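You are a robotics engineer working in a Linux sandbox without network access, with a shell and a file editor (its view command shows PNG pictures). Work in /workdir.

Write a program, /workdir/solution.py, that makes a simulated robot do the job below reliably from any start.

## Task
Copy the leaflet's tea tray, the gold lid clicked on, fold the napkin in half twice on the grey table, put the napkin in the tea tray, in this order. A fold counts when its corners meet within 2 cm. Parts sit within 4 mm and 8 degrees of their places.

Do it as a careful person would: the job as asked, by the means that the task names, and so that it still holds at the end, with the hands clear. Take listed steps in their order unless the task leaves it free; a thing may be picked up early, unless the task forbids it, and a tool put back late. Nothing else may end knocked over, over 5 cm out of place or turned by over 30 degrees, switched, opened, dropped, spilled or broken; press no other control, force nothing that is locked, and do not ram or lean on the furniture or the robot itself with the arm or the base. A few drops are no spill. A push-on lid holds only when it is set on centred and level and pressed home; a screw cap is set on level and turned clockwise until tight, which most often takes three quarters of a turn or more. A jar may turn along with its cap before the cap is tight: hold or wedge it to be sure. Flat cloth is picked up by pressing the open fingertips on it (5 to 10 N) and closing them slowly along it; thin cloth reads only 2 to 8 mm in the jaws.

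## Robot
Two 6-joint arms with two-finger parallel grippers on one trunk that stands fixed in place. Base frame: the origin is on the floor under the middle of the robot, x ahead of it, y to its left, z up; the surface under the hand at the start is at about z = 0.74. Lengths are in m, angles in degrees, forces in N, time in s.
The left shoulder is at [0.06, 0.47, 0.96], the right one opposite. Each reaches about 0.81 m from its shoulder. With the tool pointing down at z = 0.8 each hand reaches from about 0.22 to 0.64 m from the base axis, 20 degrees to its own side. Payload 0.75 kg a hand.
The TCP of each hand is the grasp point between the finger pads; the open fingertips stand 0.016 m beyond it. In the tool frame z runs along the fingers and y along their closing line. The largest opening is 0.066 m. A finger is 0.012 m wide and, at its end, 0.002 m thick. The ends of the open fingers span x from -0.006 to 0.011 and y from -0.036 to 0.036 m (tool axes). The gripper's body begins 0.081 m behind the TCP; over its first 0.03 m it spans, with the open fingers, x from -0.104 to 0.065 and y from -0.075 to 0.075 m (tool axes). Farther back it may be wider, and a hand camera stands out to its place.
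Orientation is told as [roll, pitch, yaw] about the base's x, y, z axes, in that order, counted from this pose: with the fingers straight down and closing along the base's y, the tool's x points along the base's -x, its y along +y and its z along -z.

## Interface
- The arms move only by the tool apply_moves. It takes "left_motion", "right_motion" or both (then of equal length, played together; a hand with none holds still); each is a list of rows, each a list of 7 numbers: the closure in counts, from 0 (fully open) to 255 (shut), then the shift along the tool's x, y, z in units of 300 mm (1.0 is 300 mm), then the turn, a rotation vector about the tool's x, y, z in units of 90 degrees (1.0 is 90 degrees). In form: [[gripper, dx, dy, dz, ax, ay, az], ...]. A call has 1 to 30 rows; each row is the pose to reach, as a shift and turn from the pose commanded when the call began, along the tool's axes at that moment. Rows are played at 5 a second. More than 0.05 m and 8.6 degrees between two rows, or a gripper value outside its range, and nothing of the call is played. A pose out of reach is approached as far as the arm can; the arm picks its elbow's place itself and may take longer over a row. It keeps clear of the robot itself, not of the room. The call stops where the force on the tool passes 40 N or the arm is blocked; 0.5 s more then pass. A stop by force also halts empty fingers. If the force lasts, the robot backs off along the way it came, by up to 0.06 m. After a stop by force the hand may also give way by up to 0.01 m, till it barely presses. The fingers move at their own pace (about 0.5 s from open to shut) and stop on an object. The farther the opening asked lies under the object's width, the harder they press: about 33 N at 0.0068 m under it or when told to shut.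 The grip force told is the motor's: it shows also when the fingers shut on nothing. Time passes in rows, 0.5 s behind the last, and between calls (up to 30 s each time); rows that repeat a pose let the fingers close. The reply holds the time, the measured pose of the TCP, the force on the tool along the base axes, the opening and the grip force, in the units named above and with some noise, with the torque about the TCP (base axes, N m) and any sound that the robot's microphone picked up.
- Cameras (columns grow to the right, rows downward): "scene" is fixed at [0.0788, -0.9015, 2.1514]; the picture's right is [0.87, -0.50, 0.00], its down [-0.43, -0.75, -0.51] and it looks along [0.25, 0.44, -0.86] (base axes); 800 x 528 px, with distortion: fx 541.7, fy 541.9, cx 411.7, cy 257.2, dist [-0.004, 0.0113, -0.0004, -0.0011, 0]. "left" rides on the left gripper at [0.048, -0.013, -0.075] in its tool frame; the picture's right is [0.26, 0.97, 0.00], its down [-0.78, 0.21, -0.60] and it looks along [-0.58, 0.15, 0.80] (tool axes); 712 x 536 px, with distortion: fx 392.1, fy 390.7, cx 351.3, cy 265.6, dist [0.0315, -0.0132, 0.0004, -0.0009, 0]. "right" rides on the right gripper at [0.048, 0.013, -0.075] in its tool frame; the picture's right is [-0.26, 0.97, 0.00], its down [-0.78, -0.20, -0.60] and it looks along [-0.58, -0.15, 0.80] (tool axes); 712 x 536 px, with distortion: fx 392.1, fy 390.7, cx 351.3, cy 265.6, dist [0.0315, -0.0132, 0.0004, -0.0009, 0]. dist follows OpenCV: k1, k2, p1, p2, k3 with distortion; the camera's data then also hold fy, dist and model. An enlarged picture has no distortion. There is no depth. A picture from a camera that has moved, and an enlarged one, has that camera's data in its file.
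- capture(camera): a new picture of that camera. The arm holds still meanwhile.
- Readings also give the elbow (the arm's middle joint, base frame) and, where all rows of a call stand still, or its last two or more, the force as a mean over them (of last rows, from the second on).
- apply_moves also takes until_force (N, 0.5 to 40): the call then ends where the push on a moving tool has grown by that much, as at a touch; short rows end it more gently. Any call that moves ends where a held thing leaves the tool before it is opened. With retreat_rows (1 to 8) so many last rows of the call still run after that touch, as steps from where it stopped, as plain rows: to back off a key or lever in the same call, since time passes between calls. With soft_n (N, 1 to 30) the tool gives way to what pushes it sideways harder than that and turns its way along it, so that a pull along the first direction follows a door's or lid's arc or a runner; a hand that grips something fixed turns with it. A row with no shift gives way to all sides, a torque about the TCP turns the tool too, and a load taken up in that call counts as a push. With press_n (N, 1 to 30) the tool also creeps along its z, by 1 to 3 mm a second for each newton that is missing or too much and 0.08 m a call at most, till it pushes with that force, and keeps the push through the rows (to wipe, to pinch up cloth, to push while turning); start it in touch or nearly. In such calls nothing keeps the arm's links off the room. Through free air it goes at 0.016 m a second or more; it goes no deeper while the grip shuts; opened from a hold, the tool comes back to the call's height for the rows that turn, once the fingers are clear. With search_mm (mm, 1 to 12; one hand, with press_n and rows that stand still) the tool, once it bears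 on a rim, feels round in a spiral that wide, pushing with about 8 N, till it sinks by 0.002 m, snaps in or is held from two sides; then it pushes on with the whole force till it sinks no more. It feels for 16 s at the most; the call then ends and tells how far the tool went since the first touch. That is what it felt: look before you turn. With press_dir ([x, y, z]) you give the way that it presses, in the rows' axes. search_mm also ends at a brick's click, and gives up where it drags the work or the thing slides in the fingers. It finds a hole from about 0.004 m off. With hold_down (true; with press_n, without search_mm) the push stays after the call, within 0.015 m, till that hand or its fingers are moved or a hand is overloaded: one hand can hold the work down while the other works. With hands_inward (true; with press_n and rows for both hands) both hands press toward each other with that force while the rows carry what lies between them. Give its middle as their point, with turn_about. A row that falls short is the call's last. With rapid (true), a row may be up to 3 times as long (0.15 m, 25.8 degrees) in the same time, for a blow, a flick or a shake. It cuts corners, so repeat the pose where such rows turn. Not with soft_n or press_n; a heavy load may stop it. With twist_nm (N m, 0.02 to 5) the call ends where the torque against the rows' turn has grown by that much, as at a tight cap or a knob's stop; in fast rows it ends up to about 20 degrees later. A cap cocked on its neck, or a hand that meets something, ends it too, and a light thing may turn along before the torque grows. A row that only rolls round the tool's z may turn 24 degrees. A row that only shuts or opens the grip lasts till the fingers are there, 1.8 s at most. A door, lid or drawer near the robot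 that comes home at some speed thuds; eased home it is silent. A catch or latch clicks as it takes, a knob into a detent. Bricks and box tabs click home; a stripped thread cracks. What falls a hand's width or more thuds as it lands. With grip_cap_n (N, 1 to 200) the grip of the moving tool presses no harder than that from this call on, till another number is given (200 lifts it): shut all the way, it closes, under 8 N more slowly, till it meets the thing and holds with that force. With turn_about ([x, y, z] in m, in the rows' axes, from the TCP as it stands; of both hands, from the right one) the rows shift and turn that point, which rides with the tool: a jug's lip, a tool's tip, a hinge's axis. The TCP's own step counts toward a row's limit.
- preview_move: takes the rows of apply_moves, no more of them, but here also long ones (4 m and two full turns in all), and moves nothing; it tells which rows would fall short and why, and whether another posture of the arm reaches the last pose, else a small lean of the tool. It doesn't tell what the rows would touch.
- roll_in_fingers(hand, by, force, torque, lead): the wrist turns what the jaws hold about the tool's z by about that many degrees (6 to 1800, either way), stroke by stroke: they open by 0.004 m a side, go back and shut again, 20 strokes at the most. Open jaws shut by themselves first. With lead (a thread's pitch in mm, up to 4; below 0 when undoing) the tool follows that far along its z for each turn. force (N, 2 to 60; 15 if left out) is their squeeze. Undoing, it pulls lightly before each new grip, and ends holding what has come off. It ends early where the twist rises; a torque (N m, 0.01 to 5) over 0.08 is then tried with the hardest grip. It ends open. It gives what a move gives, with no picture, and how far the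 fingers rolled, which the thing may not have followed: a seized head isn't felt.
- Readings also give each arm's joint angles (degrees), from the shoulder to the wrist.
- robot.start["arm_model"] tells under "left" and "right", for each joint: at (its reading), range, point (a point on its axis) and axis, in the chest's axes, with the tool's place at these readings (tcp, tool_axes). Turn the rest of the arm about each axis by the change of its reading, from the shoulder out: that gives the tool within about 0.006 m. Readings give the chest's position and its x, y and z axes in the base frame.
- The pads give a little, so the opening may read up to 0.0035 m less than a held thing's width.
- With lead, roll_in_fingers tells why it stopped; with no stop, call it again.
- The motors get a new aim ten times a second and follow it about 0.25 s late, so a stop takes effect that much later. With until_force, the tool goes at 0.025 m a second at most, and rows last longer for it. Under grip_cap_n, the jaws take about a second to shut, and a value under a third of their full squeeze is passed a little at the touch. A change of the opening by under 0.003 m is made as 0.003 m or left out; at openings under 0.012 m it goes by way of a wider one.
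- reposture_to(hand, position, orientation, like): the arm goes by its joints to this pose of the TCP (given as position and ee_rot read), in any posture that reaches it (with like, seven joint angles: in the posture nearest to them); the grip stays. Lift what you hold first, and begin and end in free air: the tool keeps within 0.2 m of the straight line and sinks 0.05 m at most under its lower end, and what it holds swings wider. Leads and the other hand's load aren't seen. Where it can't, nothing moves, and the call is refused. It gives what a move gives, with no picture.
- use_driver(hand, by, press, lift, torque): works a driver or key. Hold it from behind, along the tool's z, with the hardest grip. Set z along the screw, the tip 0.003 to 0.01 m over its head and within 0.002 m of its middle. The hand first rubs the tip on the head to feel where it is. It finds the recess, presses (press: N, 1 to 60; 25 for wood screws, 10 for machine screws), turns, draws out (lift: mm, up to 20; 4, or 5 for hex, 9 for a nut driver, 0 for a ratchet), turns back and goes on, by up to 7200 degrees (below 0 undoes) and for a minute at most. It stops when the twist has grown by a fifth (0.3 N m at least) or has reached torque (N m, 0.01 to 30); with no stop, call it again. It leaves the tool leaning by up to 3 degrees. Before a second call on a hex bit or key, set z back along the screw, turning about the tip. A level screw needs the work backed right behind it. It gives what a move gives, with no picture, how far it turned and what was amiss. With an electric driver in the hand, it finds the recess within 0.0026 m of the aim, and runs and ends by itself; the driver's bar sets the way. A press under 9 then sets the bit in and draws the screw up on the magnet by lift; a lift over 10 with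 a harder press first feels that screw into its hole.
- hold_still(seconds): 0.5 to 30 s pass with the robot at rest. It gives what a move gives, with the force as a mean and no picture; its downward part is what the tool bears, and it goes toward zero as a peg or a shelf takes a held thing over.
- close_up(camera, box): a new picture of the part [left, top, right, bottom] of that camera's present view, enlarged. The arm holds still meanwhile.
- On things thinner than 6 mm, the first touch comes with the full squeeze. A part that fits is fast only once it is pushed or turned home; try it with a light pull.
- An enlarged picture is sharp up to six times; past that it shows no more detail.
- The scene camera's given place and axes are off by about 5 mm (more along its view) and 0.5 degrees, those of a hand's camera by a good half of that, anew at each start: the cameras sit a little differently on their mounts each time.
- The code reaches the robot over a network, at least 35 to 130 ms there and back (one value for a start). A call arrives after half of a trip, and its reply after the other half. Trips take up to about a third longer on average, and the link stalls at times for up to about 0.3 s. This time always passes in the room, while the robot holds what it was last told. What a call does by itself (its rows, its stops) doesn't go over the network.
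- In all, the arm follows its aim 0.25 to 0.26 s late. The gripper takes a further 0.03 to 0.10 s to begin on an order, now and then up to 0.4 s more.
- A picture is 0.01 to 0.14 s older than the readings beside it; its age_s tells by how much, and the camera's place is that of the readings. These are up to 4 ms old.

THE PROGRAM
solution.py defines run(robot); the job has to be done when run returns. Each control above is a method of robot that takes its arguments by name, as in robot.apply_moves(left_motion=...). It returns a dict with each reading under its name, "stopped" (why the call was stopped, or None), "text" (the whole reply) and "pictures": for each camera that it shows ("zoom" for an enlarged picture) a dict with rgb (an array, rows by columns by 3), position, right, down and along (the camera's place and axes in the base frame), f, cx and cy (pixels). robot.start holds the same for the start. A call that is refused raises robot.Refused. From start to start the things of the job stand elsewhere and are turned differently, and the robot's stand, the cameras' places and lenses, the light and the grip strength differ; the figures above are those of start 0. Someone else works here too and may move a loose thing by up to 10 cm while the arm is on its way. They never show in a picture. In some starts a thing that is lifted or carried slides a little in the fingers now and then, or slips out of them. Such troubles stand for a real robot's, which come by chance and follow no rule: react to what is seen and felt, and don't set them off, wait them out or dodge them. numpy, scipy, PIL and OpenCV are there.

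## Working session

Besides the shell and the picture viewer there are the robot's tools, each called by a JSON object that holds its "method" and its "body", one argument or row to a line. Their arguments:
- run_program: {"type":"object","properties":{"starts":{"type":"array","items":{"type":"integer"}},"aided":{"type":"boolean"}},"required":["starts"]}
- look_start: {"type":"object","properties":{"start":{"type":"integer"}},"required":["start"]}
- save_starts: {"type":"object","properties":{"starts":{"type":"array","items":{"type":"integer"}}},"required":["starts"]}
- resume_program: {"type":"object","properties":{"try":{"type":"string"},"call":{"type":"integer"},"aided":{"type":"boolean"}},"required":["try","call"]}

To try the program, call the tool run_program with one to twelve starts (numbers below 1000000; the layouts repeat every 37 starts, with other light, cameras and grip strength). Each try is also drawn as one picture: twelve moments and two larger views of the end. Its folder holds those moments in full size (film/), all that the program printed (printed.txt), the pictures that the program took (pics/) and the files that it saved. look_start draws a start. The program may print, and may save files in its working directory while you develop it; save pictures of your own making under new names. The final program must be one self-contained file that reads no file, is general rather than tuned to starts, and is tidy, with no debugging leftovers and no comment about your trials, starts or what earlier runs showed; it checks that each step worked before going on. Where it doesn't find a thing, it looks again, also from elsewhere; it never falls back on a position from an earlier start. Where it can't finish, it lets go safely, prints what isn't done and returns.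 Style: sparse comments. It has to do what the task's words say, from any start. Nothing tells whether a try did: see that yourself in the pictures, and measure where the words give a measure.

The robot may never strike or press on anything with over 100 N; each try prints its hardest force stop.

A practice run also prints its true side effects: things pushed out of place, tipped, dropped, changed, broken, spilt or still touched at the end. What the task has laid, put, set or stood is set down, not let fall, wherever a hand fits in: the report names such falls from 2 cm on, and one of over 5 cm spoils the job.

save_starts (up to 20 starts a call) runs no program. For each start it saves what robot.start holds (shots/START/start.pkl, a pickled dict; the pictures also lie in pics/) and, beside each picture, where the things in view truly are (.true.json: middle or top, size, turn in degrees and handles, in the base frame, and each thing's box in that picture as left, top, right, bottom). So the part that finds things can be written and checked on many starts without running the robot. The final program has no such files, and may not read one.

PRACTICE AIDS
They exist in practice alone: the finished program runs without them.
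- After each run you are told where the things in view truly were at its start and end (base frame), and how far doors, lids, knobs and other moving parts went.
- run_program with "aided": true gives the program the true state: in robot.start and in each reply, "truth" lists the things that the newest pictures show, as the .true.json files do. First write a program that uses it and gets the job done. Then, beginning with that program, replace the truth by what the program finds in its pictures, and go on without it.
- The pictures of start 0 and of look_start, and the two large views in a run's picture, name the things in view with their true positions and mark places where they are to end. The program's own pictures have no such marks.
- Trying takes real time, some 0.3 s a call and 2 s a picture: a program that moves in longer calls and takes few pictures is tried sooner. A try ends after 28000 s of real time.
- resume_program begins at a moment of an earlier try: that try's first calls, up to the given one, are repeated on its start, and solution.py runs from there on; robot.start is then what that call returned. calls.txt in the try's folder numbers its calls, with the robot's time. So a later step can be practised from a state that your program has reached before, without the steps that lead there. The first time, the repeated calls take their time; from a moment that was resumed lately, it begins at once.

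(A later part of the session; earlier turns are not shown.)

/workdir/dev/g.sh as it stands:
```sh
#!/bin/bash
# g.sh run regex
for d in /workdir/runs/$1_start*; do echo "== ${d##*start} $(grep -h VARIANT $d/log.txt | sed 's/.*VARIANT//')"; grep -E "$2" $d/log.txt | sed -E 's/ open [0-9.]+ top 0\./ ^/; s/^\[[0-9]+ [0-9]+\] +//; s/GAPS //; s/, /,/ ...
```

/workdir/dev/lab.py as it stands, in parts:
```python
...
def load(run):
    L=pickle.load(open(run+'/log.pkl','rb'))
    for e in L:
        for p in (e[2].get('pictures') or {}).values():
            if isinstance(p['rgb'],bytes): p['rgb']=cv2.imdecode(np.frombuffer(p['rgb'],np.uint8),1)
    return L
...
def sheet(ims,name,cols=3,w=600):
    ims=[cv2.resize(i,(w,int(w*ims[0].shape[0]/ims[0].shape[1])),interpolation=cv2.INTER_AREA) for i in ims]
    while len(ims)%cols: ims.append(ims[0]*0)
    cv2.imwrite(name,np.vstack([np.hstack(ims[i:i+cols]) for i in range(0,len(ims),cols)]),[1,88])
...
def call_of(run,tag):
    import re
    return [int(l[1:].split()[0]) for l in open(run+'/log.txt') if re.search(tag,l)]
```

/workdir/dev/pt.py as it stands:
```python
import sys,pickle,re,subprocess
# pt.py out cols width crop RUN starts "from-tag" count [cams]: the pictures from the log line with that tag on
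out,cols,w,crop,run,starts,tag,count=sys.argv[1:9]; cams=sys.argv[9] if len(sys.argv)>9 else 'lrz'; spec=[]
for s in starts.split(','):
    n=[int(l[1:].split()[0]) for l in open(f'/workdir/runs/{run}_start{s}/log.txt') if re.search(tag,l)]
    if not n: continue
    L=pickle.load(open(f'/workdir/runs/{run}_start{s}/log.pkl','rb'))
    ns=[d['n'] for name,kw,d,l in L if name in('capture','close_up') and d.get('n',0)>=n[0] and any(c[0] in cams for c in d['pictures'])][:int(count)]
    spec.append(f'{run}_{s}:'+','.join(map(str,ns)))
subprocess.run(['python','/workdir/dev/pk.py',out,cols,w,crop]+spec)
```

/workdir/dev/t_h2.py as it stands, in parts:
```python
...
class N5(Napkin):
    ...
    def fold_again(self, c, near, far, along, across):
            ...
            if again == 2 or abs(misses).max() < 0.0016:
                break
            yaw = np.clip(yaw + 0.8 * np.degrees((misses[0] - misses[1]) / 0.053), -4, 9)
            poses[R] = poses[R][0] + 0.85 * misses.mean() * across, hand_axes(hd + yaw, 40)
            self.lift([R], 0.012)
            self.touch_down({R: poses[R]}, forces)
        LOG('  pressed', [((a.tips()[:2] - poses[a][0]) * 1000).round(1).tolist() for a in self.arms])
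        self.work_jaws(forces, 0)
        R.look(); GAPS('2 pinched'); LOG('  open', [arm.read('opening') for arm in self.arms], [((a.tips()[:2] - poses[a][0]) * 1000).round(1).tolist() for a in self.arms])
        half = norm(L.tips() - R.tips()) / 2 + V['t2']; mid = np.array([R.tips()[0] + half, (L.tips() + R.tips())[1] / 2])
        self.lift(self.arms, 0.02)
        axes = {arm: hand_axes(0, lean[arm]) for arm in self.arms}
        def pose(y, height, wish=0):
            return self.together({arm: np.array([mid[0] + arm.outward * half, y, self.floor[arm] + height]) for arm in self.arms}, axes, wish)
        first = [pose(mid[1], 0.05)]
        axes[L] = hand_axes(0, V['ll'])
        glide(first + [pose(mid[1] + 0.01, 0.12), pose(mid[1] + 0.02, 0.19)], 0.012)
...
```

```bash
cd /workdir; dev/g.sh 041 "FOLD 1|pressed|  open.*\[\[|hang0|2 laid|FOLD 2|rubbed|SQUARED|PINCH 3|3 pinched|3 lifted|3 drawn|END G|STOP" 100 | grep -v "Q pressed" | cut -c1-100; python dev/pt.py dev/n079.jpg 4 490 - 041 12,49,86,123,160,197,234,271,308,345,382,419 "FOLD 2" 1 r
```

```text
== 12  (1.5, 2, 1, 5, 30, 0)
FOLD 1 [[6,-7,0],[8,-8,0],[-13,-343,0],[-11,-344,0]] ^756
pressed [[0.3,-0.8],[1.1,4.1]]
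call 54 STOPPED stopped in row 7 (left hand): the held thing left the tool; the commanded pose is no
open [0.0067,0.0041] [[0.8,-1.3],[2.6,3.2]]
2 hang0 [[11,-2,-6],[0,2,-7],[10,-26,1],[-1,-22,0]] ^948
2 laid [[17,4,-1],[5,15,0],[9,-12,-1],[-3,-1,0]] ^777
FOLD 2 [[16,4,0],[4,16,0],[9,-13,0],[-3,-1,0]] ^777
PINCH 3 0.0023 inner moved [ 5.2 -0.8]
3 pinched [[20,20,1],[5,16,0],[10,5,0],[-5,1,-1]] ^79
3 lifted [[22,17,1],[4,15,0],[6,4,0],[-12,2,-1]] ^812
3 drawn [[22,16,1],[5,15,0],[5,4,0],[-12,3,-1]] ^804
END [[24,14,1],[6,14,0],[2,5,-1],[-16,5,-2]] ^774
== 123  (1.5, 3, 0, 9, 40, 0)
FOLD 1 [[5,-8,0],[8,-7,0],[-7,-344,0],[-4,-343,0]] ^755
pressed [[1.3,-1.9],[1.1,2.2]]
call 57 STOPPED stopped in row 9 (right hand): the held thing left the tool; the commanded pose is n
open [0.0041,0.0022] [[2.3,-2.3],[1.3,-2.4]]
2 hang0 [[8,-1,0],[7,14,-17],[10,-39,19],[9,-24,2]] ^945
2 laid [[9,-5,-1],[-22,10,1],[32,-19,-2],[1,-4,0]] ^774
FOLD 2 [[8,-5,-1],[-22,10,1],[31,-19,-2],[1,-4,0]] ^775
rubbed [14.7 -6. ]
Q rubbed [[4,-8,-1],[-22,10,1],[27,-22,-2],[1,-4,0]] ^777
SQUARED [[5,-7,-1],[-22,10,1],[27,-21,-2],[0,-4,0]] ^776
PINCH 3 0.0088 inner moved [5.4 0.5]
3 pinched [[5,-6,-1],[-22,10,1],[28,-20,-2],[1,-4,0]] ^779
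3 lifted [[10,6,0],[-22,8,0],[33,4,0],[1,6,0]] ^806
3 drawn [[9,6,0],[-22,7,0],[33,6,0],[2,7,0]] ^808
END [[10,4,0],[-17,7,0],[29,8,0],[2,11,0]] ^782
== 160  (4.5, 3, 1, 5, 30, 15)
FOLD 1 [[3,-8,-1],[8,-9,0],[-12,-343,-1],[-7,-344,0]] ^755
pressed [[1,-2.3],[0.5,4.8]]
call 60 STOPPED stopped in row 8 (left hand): the held thing left the tool; the commanded pose is no
open [0.0018,0.0022] [[1.4,-2.7],[3.9,4]]
2 hang0 [[0,-1,7],[5,16,-18],[17,-62,26],[22,-45,1]] ^945
2 laid [[0,-8,-1],[-3,30,0],[5,-39,-1],[2,-1,0]] ^778
FOLD 2 [[1,-8,-1],[-3,30,0],[6,-39,-1],[2,-1,0]] ^776
rubbed [0.6 0.2]
Q rubbed [[0,-8,-1],[-3,30,0],[5,-39,-1],[2,-1,0]] ^775
SQUARED [[1,-8,-1],[-3,30,0],[6,-39,-1],[2,-1,0]] ^776
PINCH 3 0.0047 inner moved [ 5.6 -1. ]
3 pinched [[2,-2,0],[-3,29,0],[8,-32,-1],[3,-1,-1]] ^771
3 lifted [[7,10,-1],[-3,29,1],[12,-20,-3],[2,-1,-1]] ^786
3 drawn [[13,18,0],[2,29,0],[13,-12,-1],[2,-1,-1]] ^783
END [[22,25,1],[6,27,0],[17,-2,0],[1,0,-1]] ^776
== 197  (7.5, 3, 1, 9, 30, 15)
FOLD 1 [[5,-8,0],[6,-9,0],[-11,-343,0],[-10,-344,0]] ^755
pressed [[1.3,-1.8],[0.6,2.3]]
open [0.0037,0.0053] [[0.9,-2],[2.7,1.6]]
call 57 STOPPED stopped in row 4 (right hand): the held thing left the tool; the commanded pose is n
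2 hang0 [[13,-1,-9],[1,1,-7],[20,-35,-3],[8,-33,-1]] ^944
2 laid [[12,4,-1],[4,14,0],[20,-11,-1],[12,-1,0]] ^783
FOLD 2 [[14,4,0],[4,13,0],[21,-10,0],[11,-1,0]] ^764
rubbed [15.5 -3.4]
Q rubbed [[11,3,0],[5,13,0],[18,-12,0],[12,-2,0]] ^76
SQUARED [[12,2,0],[5,13,0],[19,-12,0],[12,-1,0]] ^762
PINCH 3 0.0028 inner moved [ 4.6 -0. ]
3 pinched [[12,9,0],[4,14,0],[19,-5,0],[11,0,0]] ^798
3 lifted [[14,9,-1],[5,13,0],[19,-3,-1],[10,1,0]] ^819
3 drawn [[15,9,-1],[6,13,0],[17,-1,-2],[8,3,-1]] ^812
END [[15,8,-2],[7,9,1],[10,4,-3],[2,5,0]] ^774
== 234  (3, 2, 0, 5, 30, -15)
FOLD 1 [[4,-6,0],[4,-6,0],[-21,-343,0],[-21,-343,0]] ^754
pressed [[-0,-0.4],[0.5,1]]
open [0.0038,0.0043] [[0.7,-0.8],[2.2,0.3]]
2 hang0 [[3,-2,2],[2,14,-4],[7,-44,2],[6,-28,-4]] ^946
2 laid [[4,-5,0],[5,17,0],[6,-21,0],[7,1,0]] ^776
FOLD 2 [[5,-5,0],[5,17,0],[7,-22,0],[7,0,0]] ^769
rubbed [ 6.1 -3.2]
Q rubbed [[5,-5,0],[5,17,0],[7,-22,0],[7,0,0]] ^769
SQUARED [[5,-5,0],[5,17,0],[7,-22,0],[7,0,0]] ^769
PINCH 3 0.0058 inner moved [4.9 0.6]
3 pinched [[7,-3,-1],[3,16,0],[10,-18,-1],[6,1,0]] ^764
3 lifted [[11,3,-1],[2,15,0],[16,-10,-1],[7,2,0]] ^785
3 drawn [[11,5,-1],[2,13,0],[16,-6,-1],[7,2,0]] ^786
END [[17,14,0],[2,7,0],[22,9,0],[7,2,0]] ^767
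== 271  (6, 2, 0, 9, 30, -15)
FOLD 1 [[5,-8,0],[7,-7,0],[-3,-344,0],[-1,-343,0]] ^756
pressed [[0.5,-1.1],[1.1,3.4]]
call 66 STOPPED stopped in row 8 (left hand): the held thing left the tool; the commanded pose is no
open [0.007,0.0081] [[1.5,-4.5],[3.5,2.3]]
2 hang0 [[-16,-11,3],[13,34,-9],[-10,-55,19],[19,-10,7]] ^949
2 laid [[-23,-4,-1],[-8,23,0],[-8,-31,-1],[7,-4,0]] ^796
FOLD 2 [[-23,-3,-1],[-7,22,0],[-10,-30,-1],[6,-5,0]] ^78
PINCH 3 0.0067 inner moved [5.6 0.4]
3 pinched [[-23,-4,-1],[-8,22,0],[-8,-30,-1],[7,-4,0]] ^774
3 lifted [[-22,0,-1],[-8,21,0],[-7,-26,-1],[7,-5,0]] ^796
3 drawn [[-22,-1,-1],[-8,21,0],[-7,-26,-1],[7,-4,0]] ^799
END [[-21,2,-1],[-6,18,0],[-7,-17,-2],[8,-1,-1]] ^781
== 308  (3, 3, 1, 5, 40, 15)
FOLD 1 [[3,-7,-1],[5,-7,0],[-13,-344,-1],[-11,-344,0]] ^754
pressed [[0.4,-0.9],[0.9,1]]
open [0.0054,0.0043] [[0.3,-0.9],[2.4,0.6]]
2 hang0 [[11,-13,-1],[11,-2,-13],[4,-14,14],[4,-3,2]] ^947
2 laid [[15,-3,0],[-1,2,0],[26,-10,0],[10,-5,0]] ^766
FOLD 2 [[15,-3,0],[-1,2,0],[27,-9,0],[11,-4,0]] ^77
rubbed [18.  -7.4]
Q rubbed [[10,-7,0],[-1,2,0],[21,-14,-1],[10,-5,-1]] ^769
SQUARED [[10,-6,1],[-1,2,0],[22,-13,0],[11,-5,-1]] ^77
PINCH 3 0.0076 inner moved [5.7 3. ]
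3 pinched [[11,-3,0],[-1,2,0],[23,-10,-1],[11,-5,-1]] ^772
3 lifted [[14,4,-1],[-1,2,0],[26,-3,-1],[11,-5,0]] ^8
3 drawn [[13,7,-1],[-1,2,1],[25,1,-2],[11,-4,0]] ^796
END [[14,7,-1],[1,1,0],[23,4,-2],[10,-2,-1]] ^783
== 345  (6, 3, 1, 9, 40, 15)
FOLD 1 [[4,-6,0],[6,-6,0],[-6,-344,0],[-4,-344,0]] ^755
pressed [[-0.2,0.1],[1.4,2]]
open [0.0065,0.0042] [[0.2,-0.6],[3.2,1.2]]
2 hang0 [[5,-1,0],[-7,4,0],[18,-38,-1],[6,-33,-1]] ^944
2 laid [[4,-2,-1],[-10,3,0],[24,-4,-1],[10,1,0]] ^786
FOLD 2 [[4,-1,-1],[-10,3,0],[24,-3,-1],[10,1,0]] ^776
rubbed [16.9 -6. ]
Q rubbed [[6,-1,-1],[-10,3,0],[26,-3,-1],[10,1,0]] ^775
SQUARED [[6,-1,-1],[-10,3,0],[26,-3,-1],[10,1,0]] ^774
PINCH 3 0.0108 inner moved [3.7 3. ]
3 pinched [[8,2,0],[-10,2,0],[29,1,0],[11,1,0]] ^769
3 lifted [[13,8,-1],[-10,2,0],[34,8,-1],[11,2,0]] ^797
3 drawn [[12,13,-1],[-10,2,0],[33,13,-1],[11,2,0]] ^794
END [[22,20,1],[-6,0,0],[38,21,0],[10,1,-1]] ^771
== 382  (3, 1, 0, 13, 30, 0)
FOLD 1 [[4,-7,0],[5,-8,0],[-15,-343,0],[-14,-344,0]] ^754
pressed [[0.5,-1.4],[0.7,3.7]]
open [0.0056,0.0053] [[0.1,-2.4],[2.1,2]]
2 hang0 [[15,1,-10],[9,1,-18],[9,-27,6],[3,-27,-2]] ^953
2 laid [[16,5,0],[8,18,0],[12,-12,0],[4,1,0]] ^785
FOLD 2 [[16,5,0],[8,18,0],[12,-12,0],[4,1,0]] ^765
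rubbed [0.8 0.2]
Q rubbed [[16,5,0],[8,18,0],[12,-12,0],[4,1,0]] ^764
SQUARED [[16,5,0],[8,18,0],[12,-12,0],[4,1,0]] ^765
PINCH 3 0.0022 inner moved [ 6.7 -2.1]
3 pinched [[16,13,0],[9,18,0],[9,-2,-1],[2,3,-1]] ^78
3 lifted [[19,15,0],[9,18,0],[3,5,-1],[-7,8,-1]] ^809
3 drawn [[21,17,0],[10,17,0],[5,8,-1],[-6,8,-1]] ^813
END [[29,33,1],[11,17,0],[9,28,0],[-9,12,-1]] ^785
== 419  (6, 1, 1, 13, 30, 15)
FOLD 1 [[3,-8,-1],[8,-7,0],[-8,-344,-1],[-3,-343,0]] ^755
pressed [[2.2,-0.6],[1.2,3.2]]
open [0.0083,0.0045] [[2.6,0.3],[3.2,2.4]]
2 hang0 [[12,-4,2],[-8,2,1],[19,-17,2],[-1,-11,1]] ^949
2 laid [[11,-13,1],[-12,11,1],[22,-25,-1],[-1,-1,-1]] ^782
FOLD 2 [[11,-11,0],[-13,10,1],[23,-22,-1],[-1,-1,0]] ^784
rubbed [10.4 -6.2]
Q rubbed [[11,-9,0],[-13,11,1],[23,-21,-1],[-1,-1,0]] ^782
SQUARED [[12,-8,1],[-13,11,1],[24,-21,-1],[-1,-2,-1]] ^779
PINCH 3 0.0027 inner moved [ 3.9 -2.3]
3 pinched [[13,-6,0],[-13,11,0],[26,-19,0],[0,-2,0]] ^785
3 lifted [[13,-6,0],[-13,10,0],[26,-17,0],[0,-1,0]] ^801
3 drawn [[14,-2,0],[-15,7,0],[30,-9,0],[1,0,0]] ^798
END [[15,0,1],[-16,4,0],[28,-2,0],[-3,2,-1]] ^78
== 49  (4.5, 2, 1, 9, 30, 0)
FOLD 1 [[5,-7,-1],[6,-7,0],[-11,-344,-1],[-10,-344,0]] ^754
pressed [[0.4,0.2],[1.1,3.7]]
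open [0.0068,0.002] [[0.2,-0.5],[2.8,3.4]]
2 hang0 [[14,-3,-1],[-4,7,-3],[15,-53,-4],[-3,-43,-6]] ^943
2 laid [[18,-2,0],[-6,4,1],[13,-7,-1],[-11,-1,0]] ^779
FOLD 2 [[19,0,0],[-6,4,0],[15,-5,-1],[-10,-1,-1]] ^772
PINCH 3 0.0108 inner moved [4.9 1.9]
3 pinched [[20,5,2],[-6,5,1],[16,0,0],[-10,0,-1]] ^784
3 lifted [[25,15,2],[-5,5,1],[19,10,0],[-11,0,-1]] ^807
3 drawn [[26,17,2],[-5,6,1],[19,11,0],[-12,0,-1]] ^799
END [[32,21,2],[-2,6,1],[21,18,0],[-13,3,-1]] ^778
== 86  (7.5, 2, 0, 5, 40, 0)
FOLD 1 [[6,-6,0],[7,-6,0],[-14,-343,0],[-13,-343,0]] ^755
pressed [[0.3,-0.2],[0.5,4]]
open [0.0078,0.0041] [[0.6,0],[2.3,2.7]]
2 hang0 [[10,1,2],[-8,10,-2],[-5,-21,1],[-23,-12,-3]] ^945
2 laid [[11,-5,-1],[-5,11,0],[-5,-12,-2],[-21,4,-1]] ^776
FOLD 2 [[11,-5,-1],[-5,11,0],[-5,-12,-2],[-21,4,-1]] ^773
PINCH 3 0.0116 inner moved [5.1 4. ]
3 pinched [[13,0,0],[-5,11,0],[-2,-8,-1],[-20,3,-1]] ^772
3 lifted [[13,0,0],[-5,11,0],[1,-2,-2],[-17,9,-2]] ^794
3 drawn [[12,3,0],[-7,9,0],[1,0,-2],[-18,6,-2]] ^805
END [[13,3,0],[-6,9,0],[3,7,-2],[-16,13,-2]] ^773
12
```

View /workdir/dev/n079.jpg

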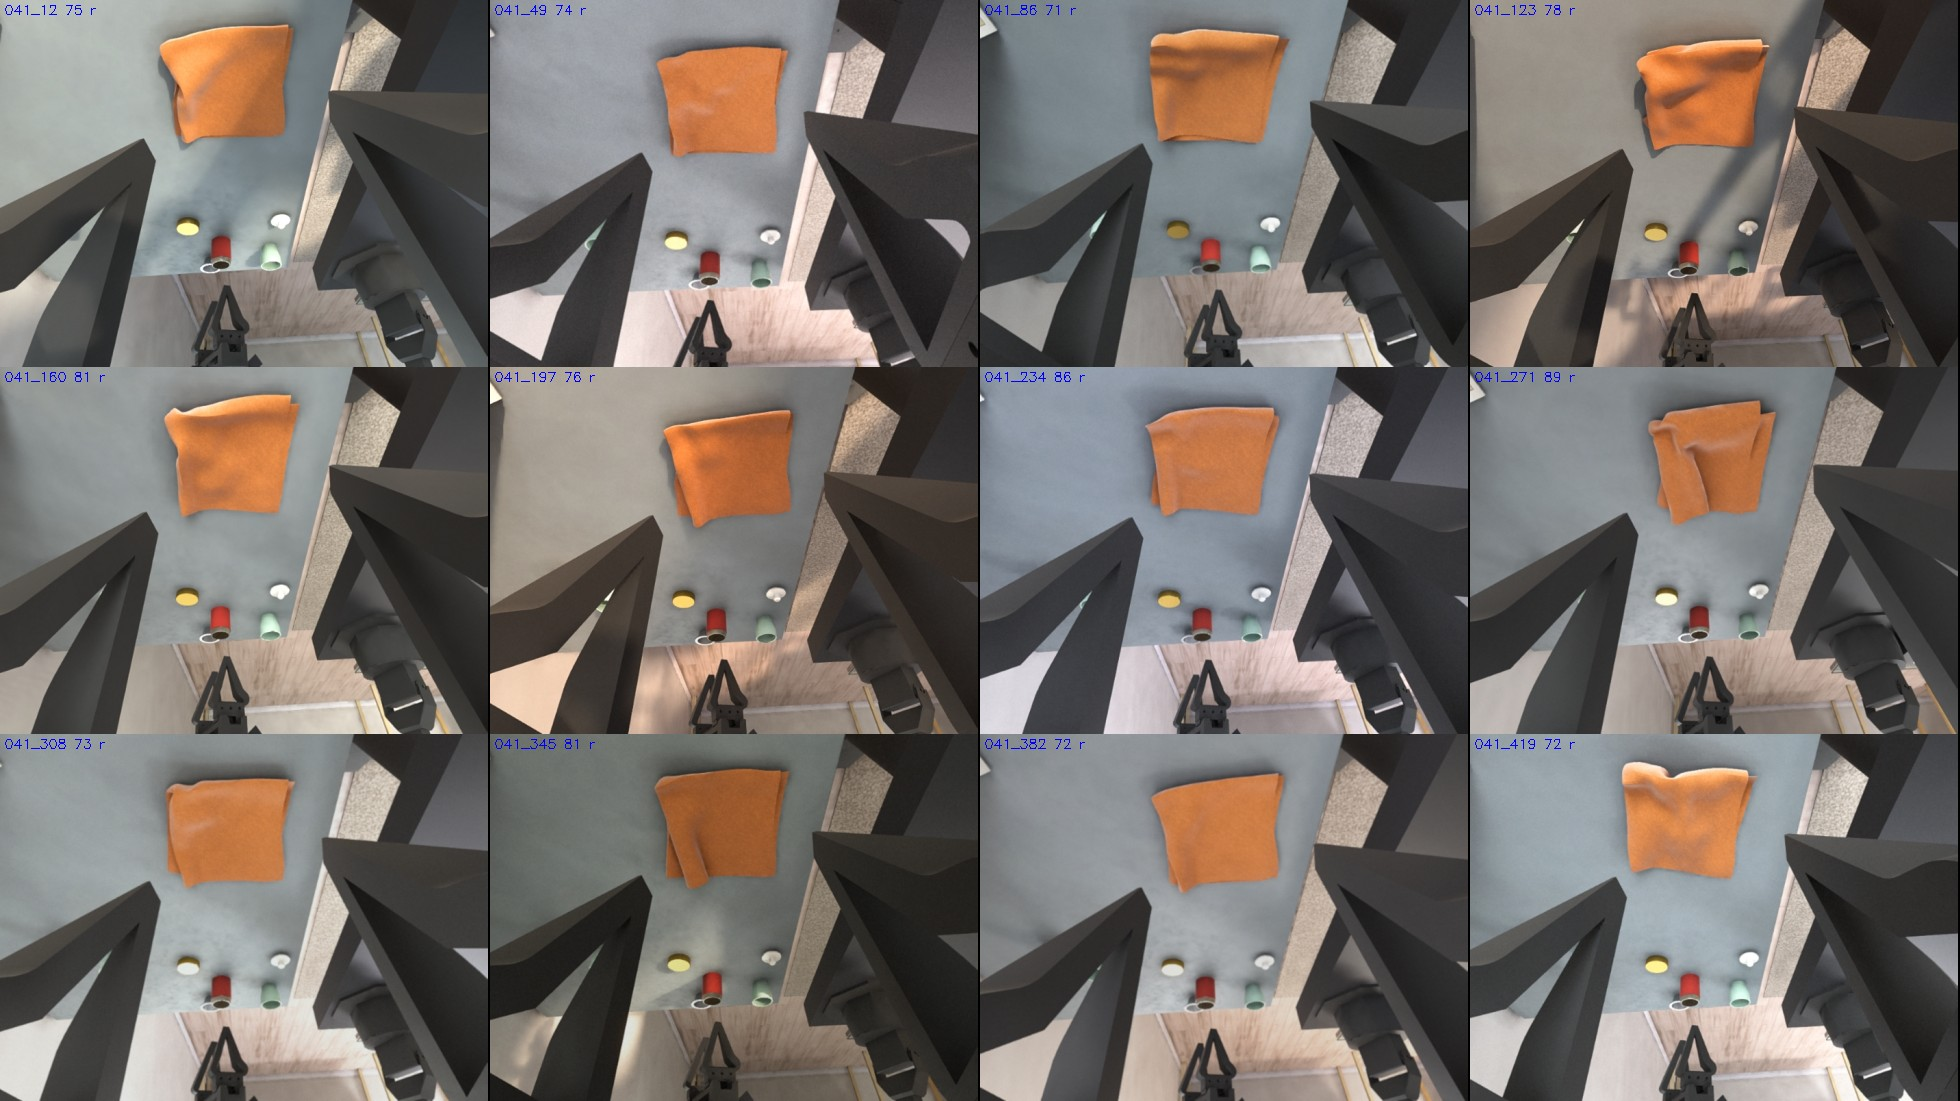

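```bash
cd /workdir; python - <<'E'
import sys; sys.path.insert(0,'dev')
from lab import *
ims=[];im2=[]
for s in (12,49,86,123,160,197,234,271,308,345,382,419):
    r=f'runs/041_start{s}'; L=load(r); n=call_of(r,'2 hang0')[0]
    for k,lst in((n-2,ims),(n-1,im2)):
        e=[e for e in L if e[2].get('n')==k][0]; im=np.ascontiguousarray(list(e[2]['pictures'].values())[0]['rgb'][:,:,::-1])
        cv2.putText(im,str(s),(10,40),0,1.2,(255,0,0),2); lst.append(im)
sheet(ims,'dev/n080.jpg',4,490); sheet(im2,'dev/n081.jpg',4,490)
E
```

```text
(no output)
```

View /workdir/dev/n080.jpg

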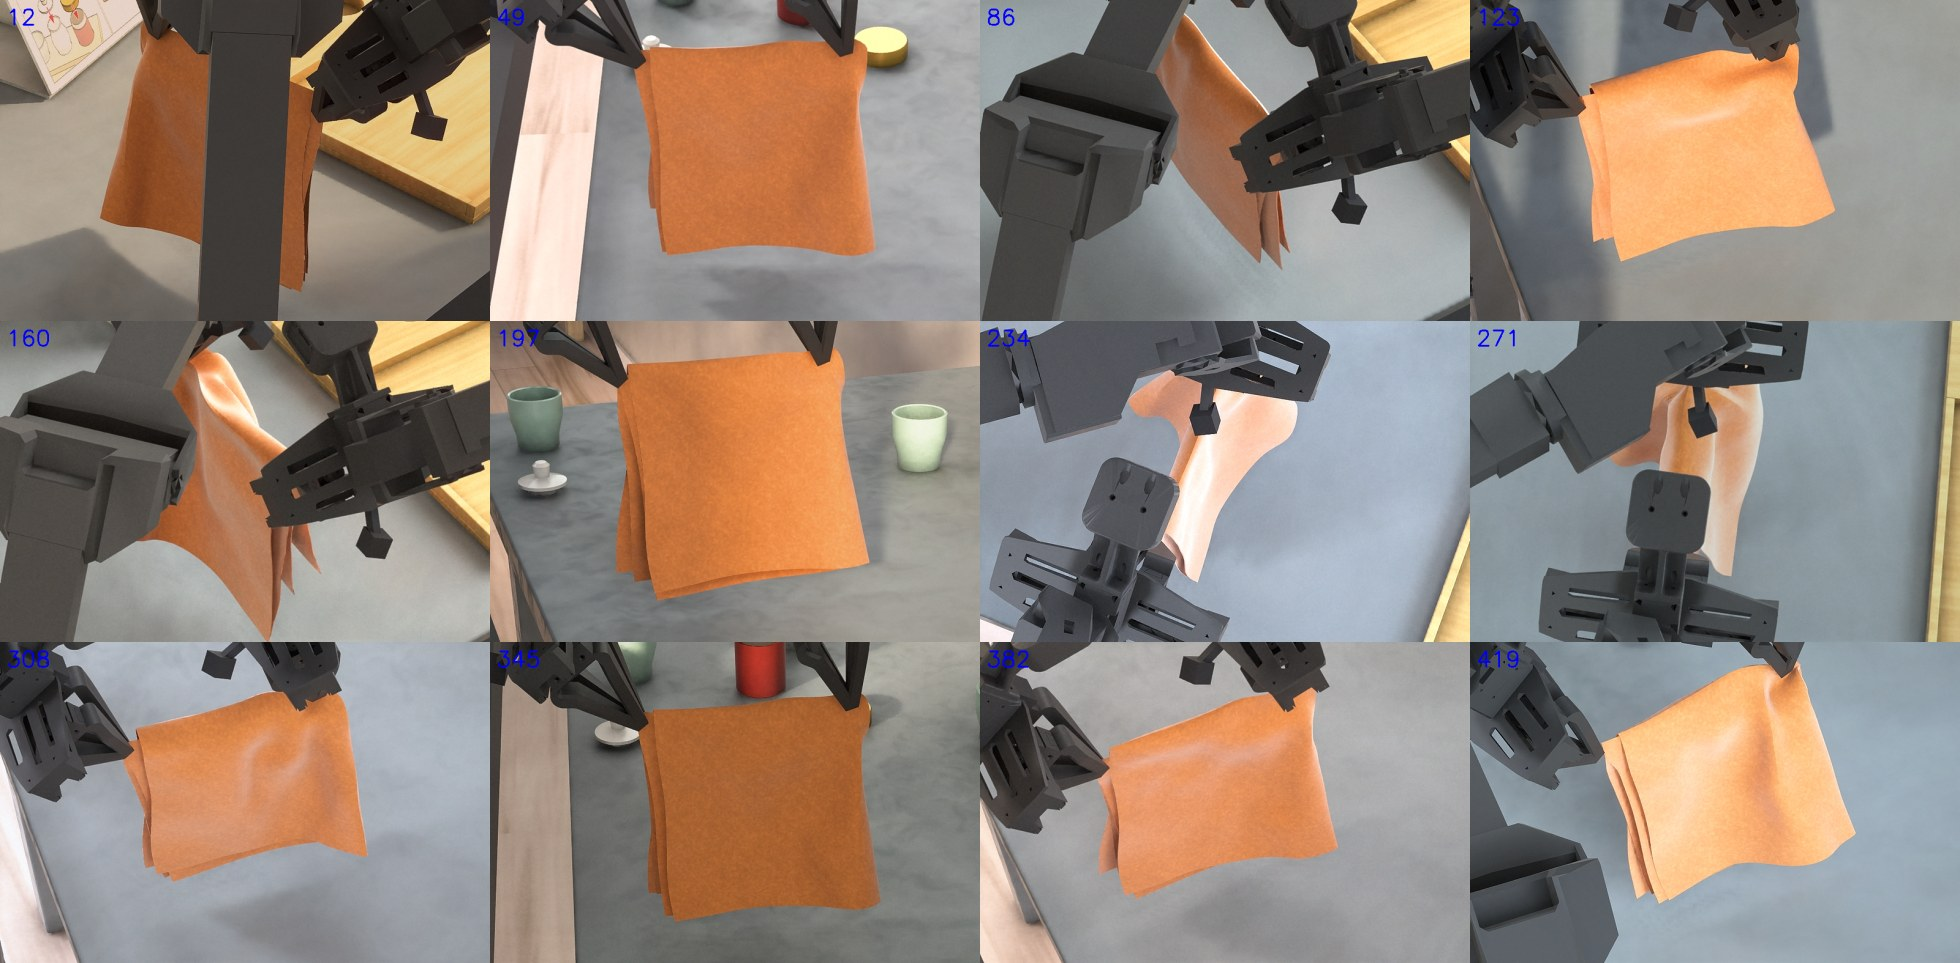

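View /workdir/dev/n081.jpg

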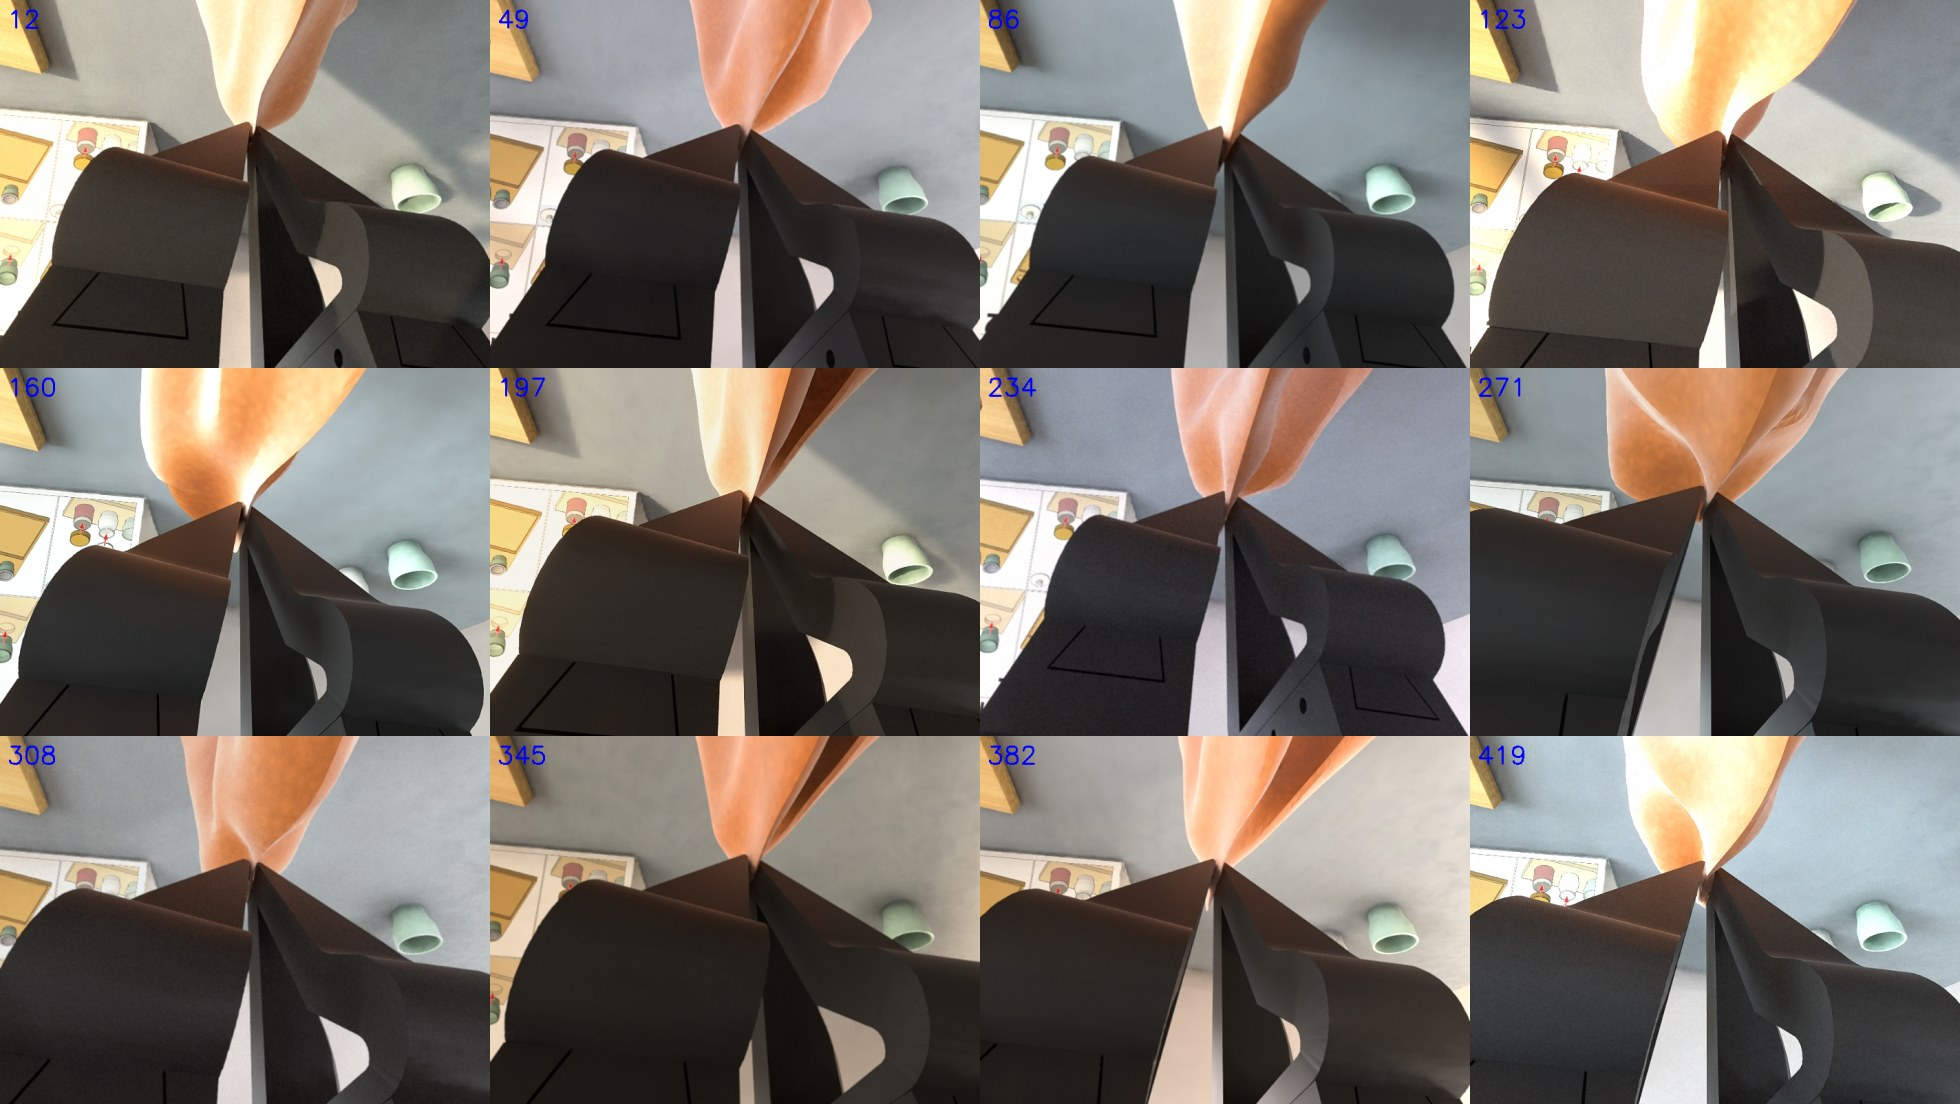

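```bash
cd /workdir; python - <<'E'
import sys; sys.path.insert(0,'dev')
from lab import *
ims=[]
for s in (49,345,123,308,197,382):
    r=f'runs/041_start{s}'; L=load(r); ns=[call_of(r,'inset')[-1],call_of(r,'2 pinched')[0],call_of(r,'2 hang0')[0]]
    for k in ns:
        e=[e for e in L if e[2].get('n')==k][0]; im=np.ascontiguousarray(list(e[2]['pictures'].values())[0]['rgb'][:,:,::-1])
        im=(255*(im/255.)**.6).astype(np.uint8)
        im=cv2.resize(im[70:310,100:580] if k==ns[0] else im[110:270,180:500],(660,330),interpolation=cv2.INTER_CUBIC)
        cv2.putText(im,str(s),(10,40),0,1.2,(255,0,0),2); ims.append(im)
sheet(ims,'dev/n082.jpg',3,660)
E
```

```text
(no output)
```

View /workdir/dev/n082.jpg

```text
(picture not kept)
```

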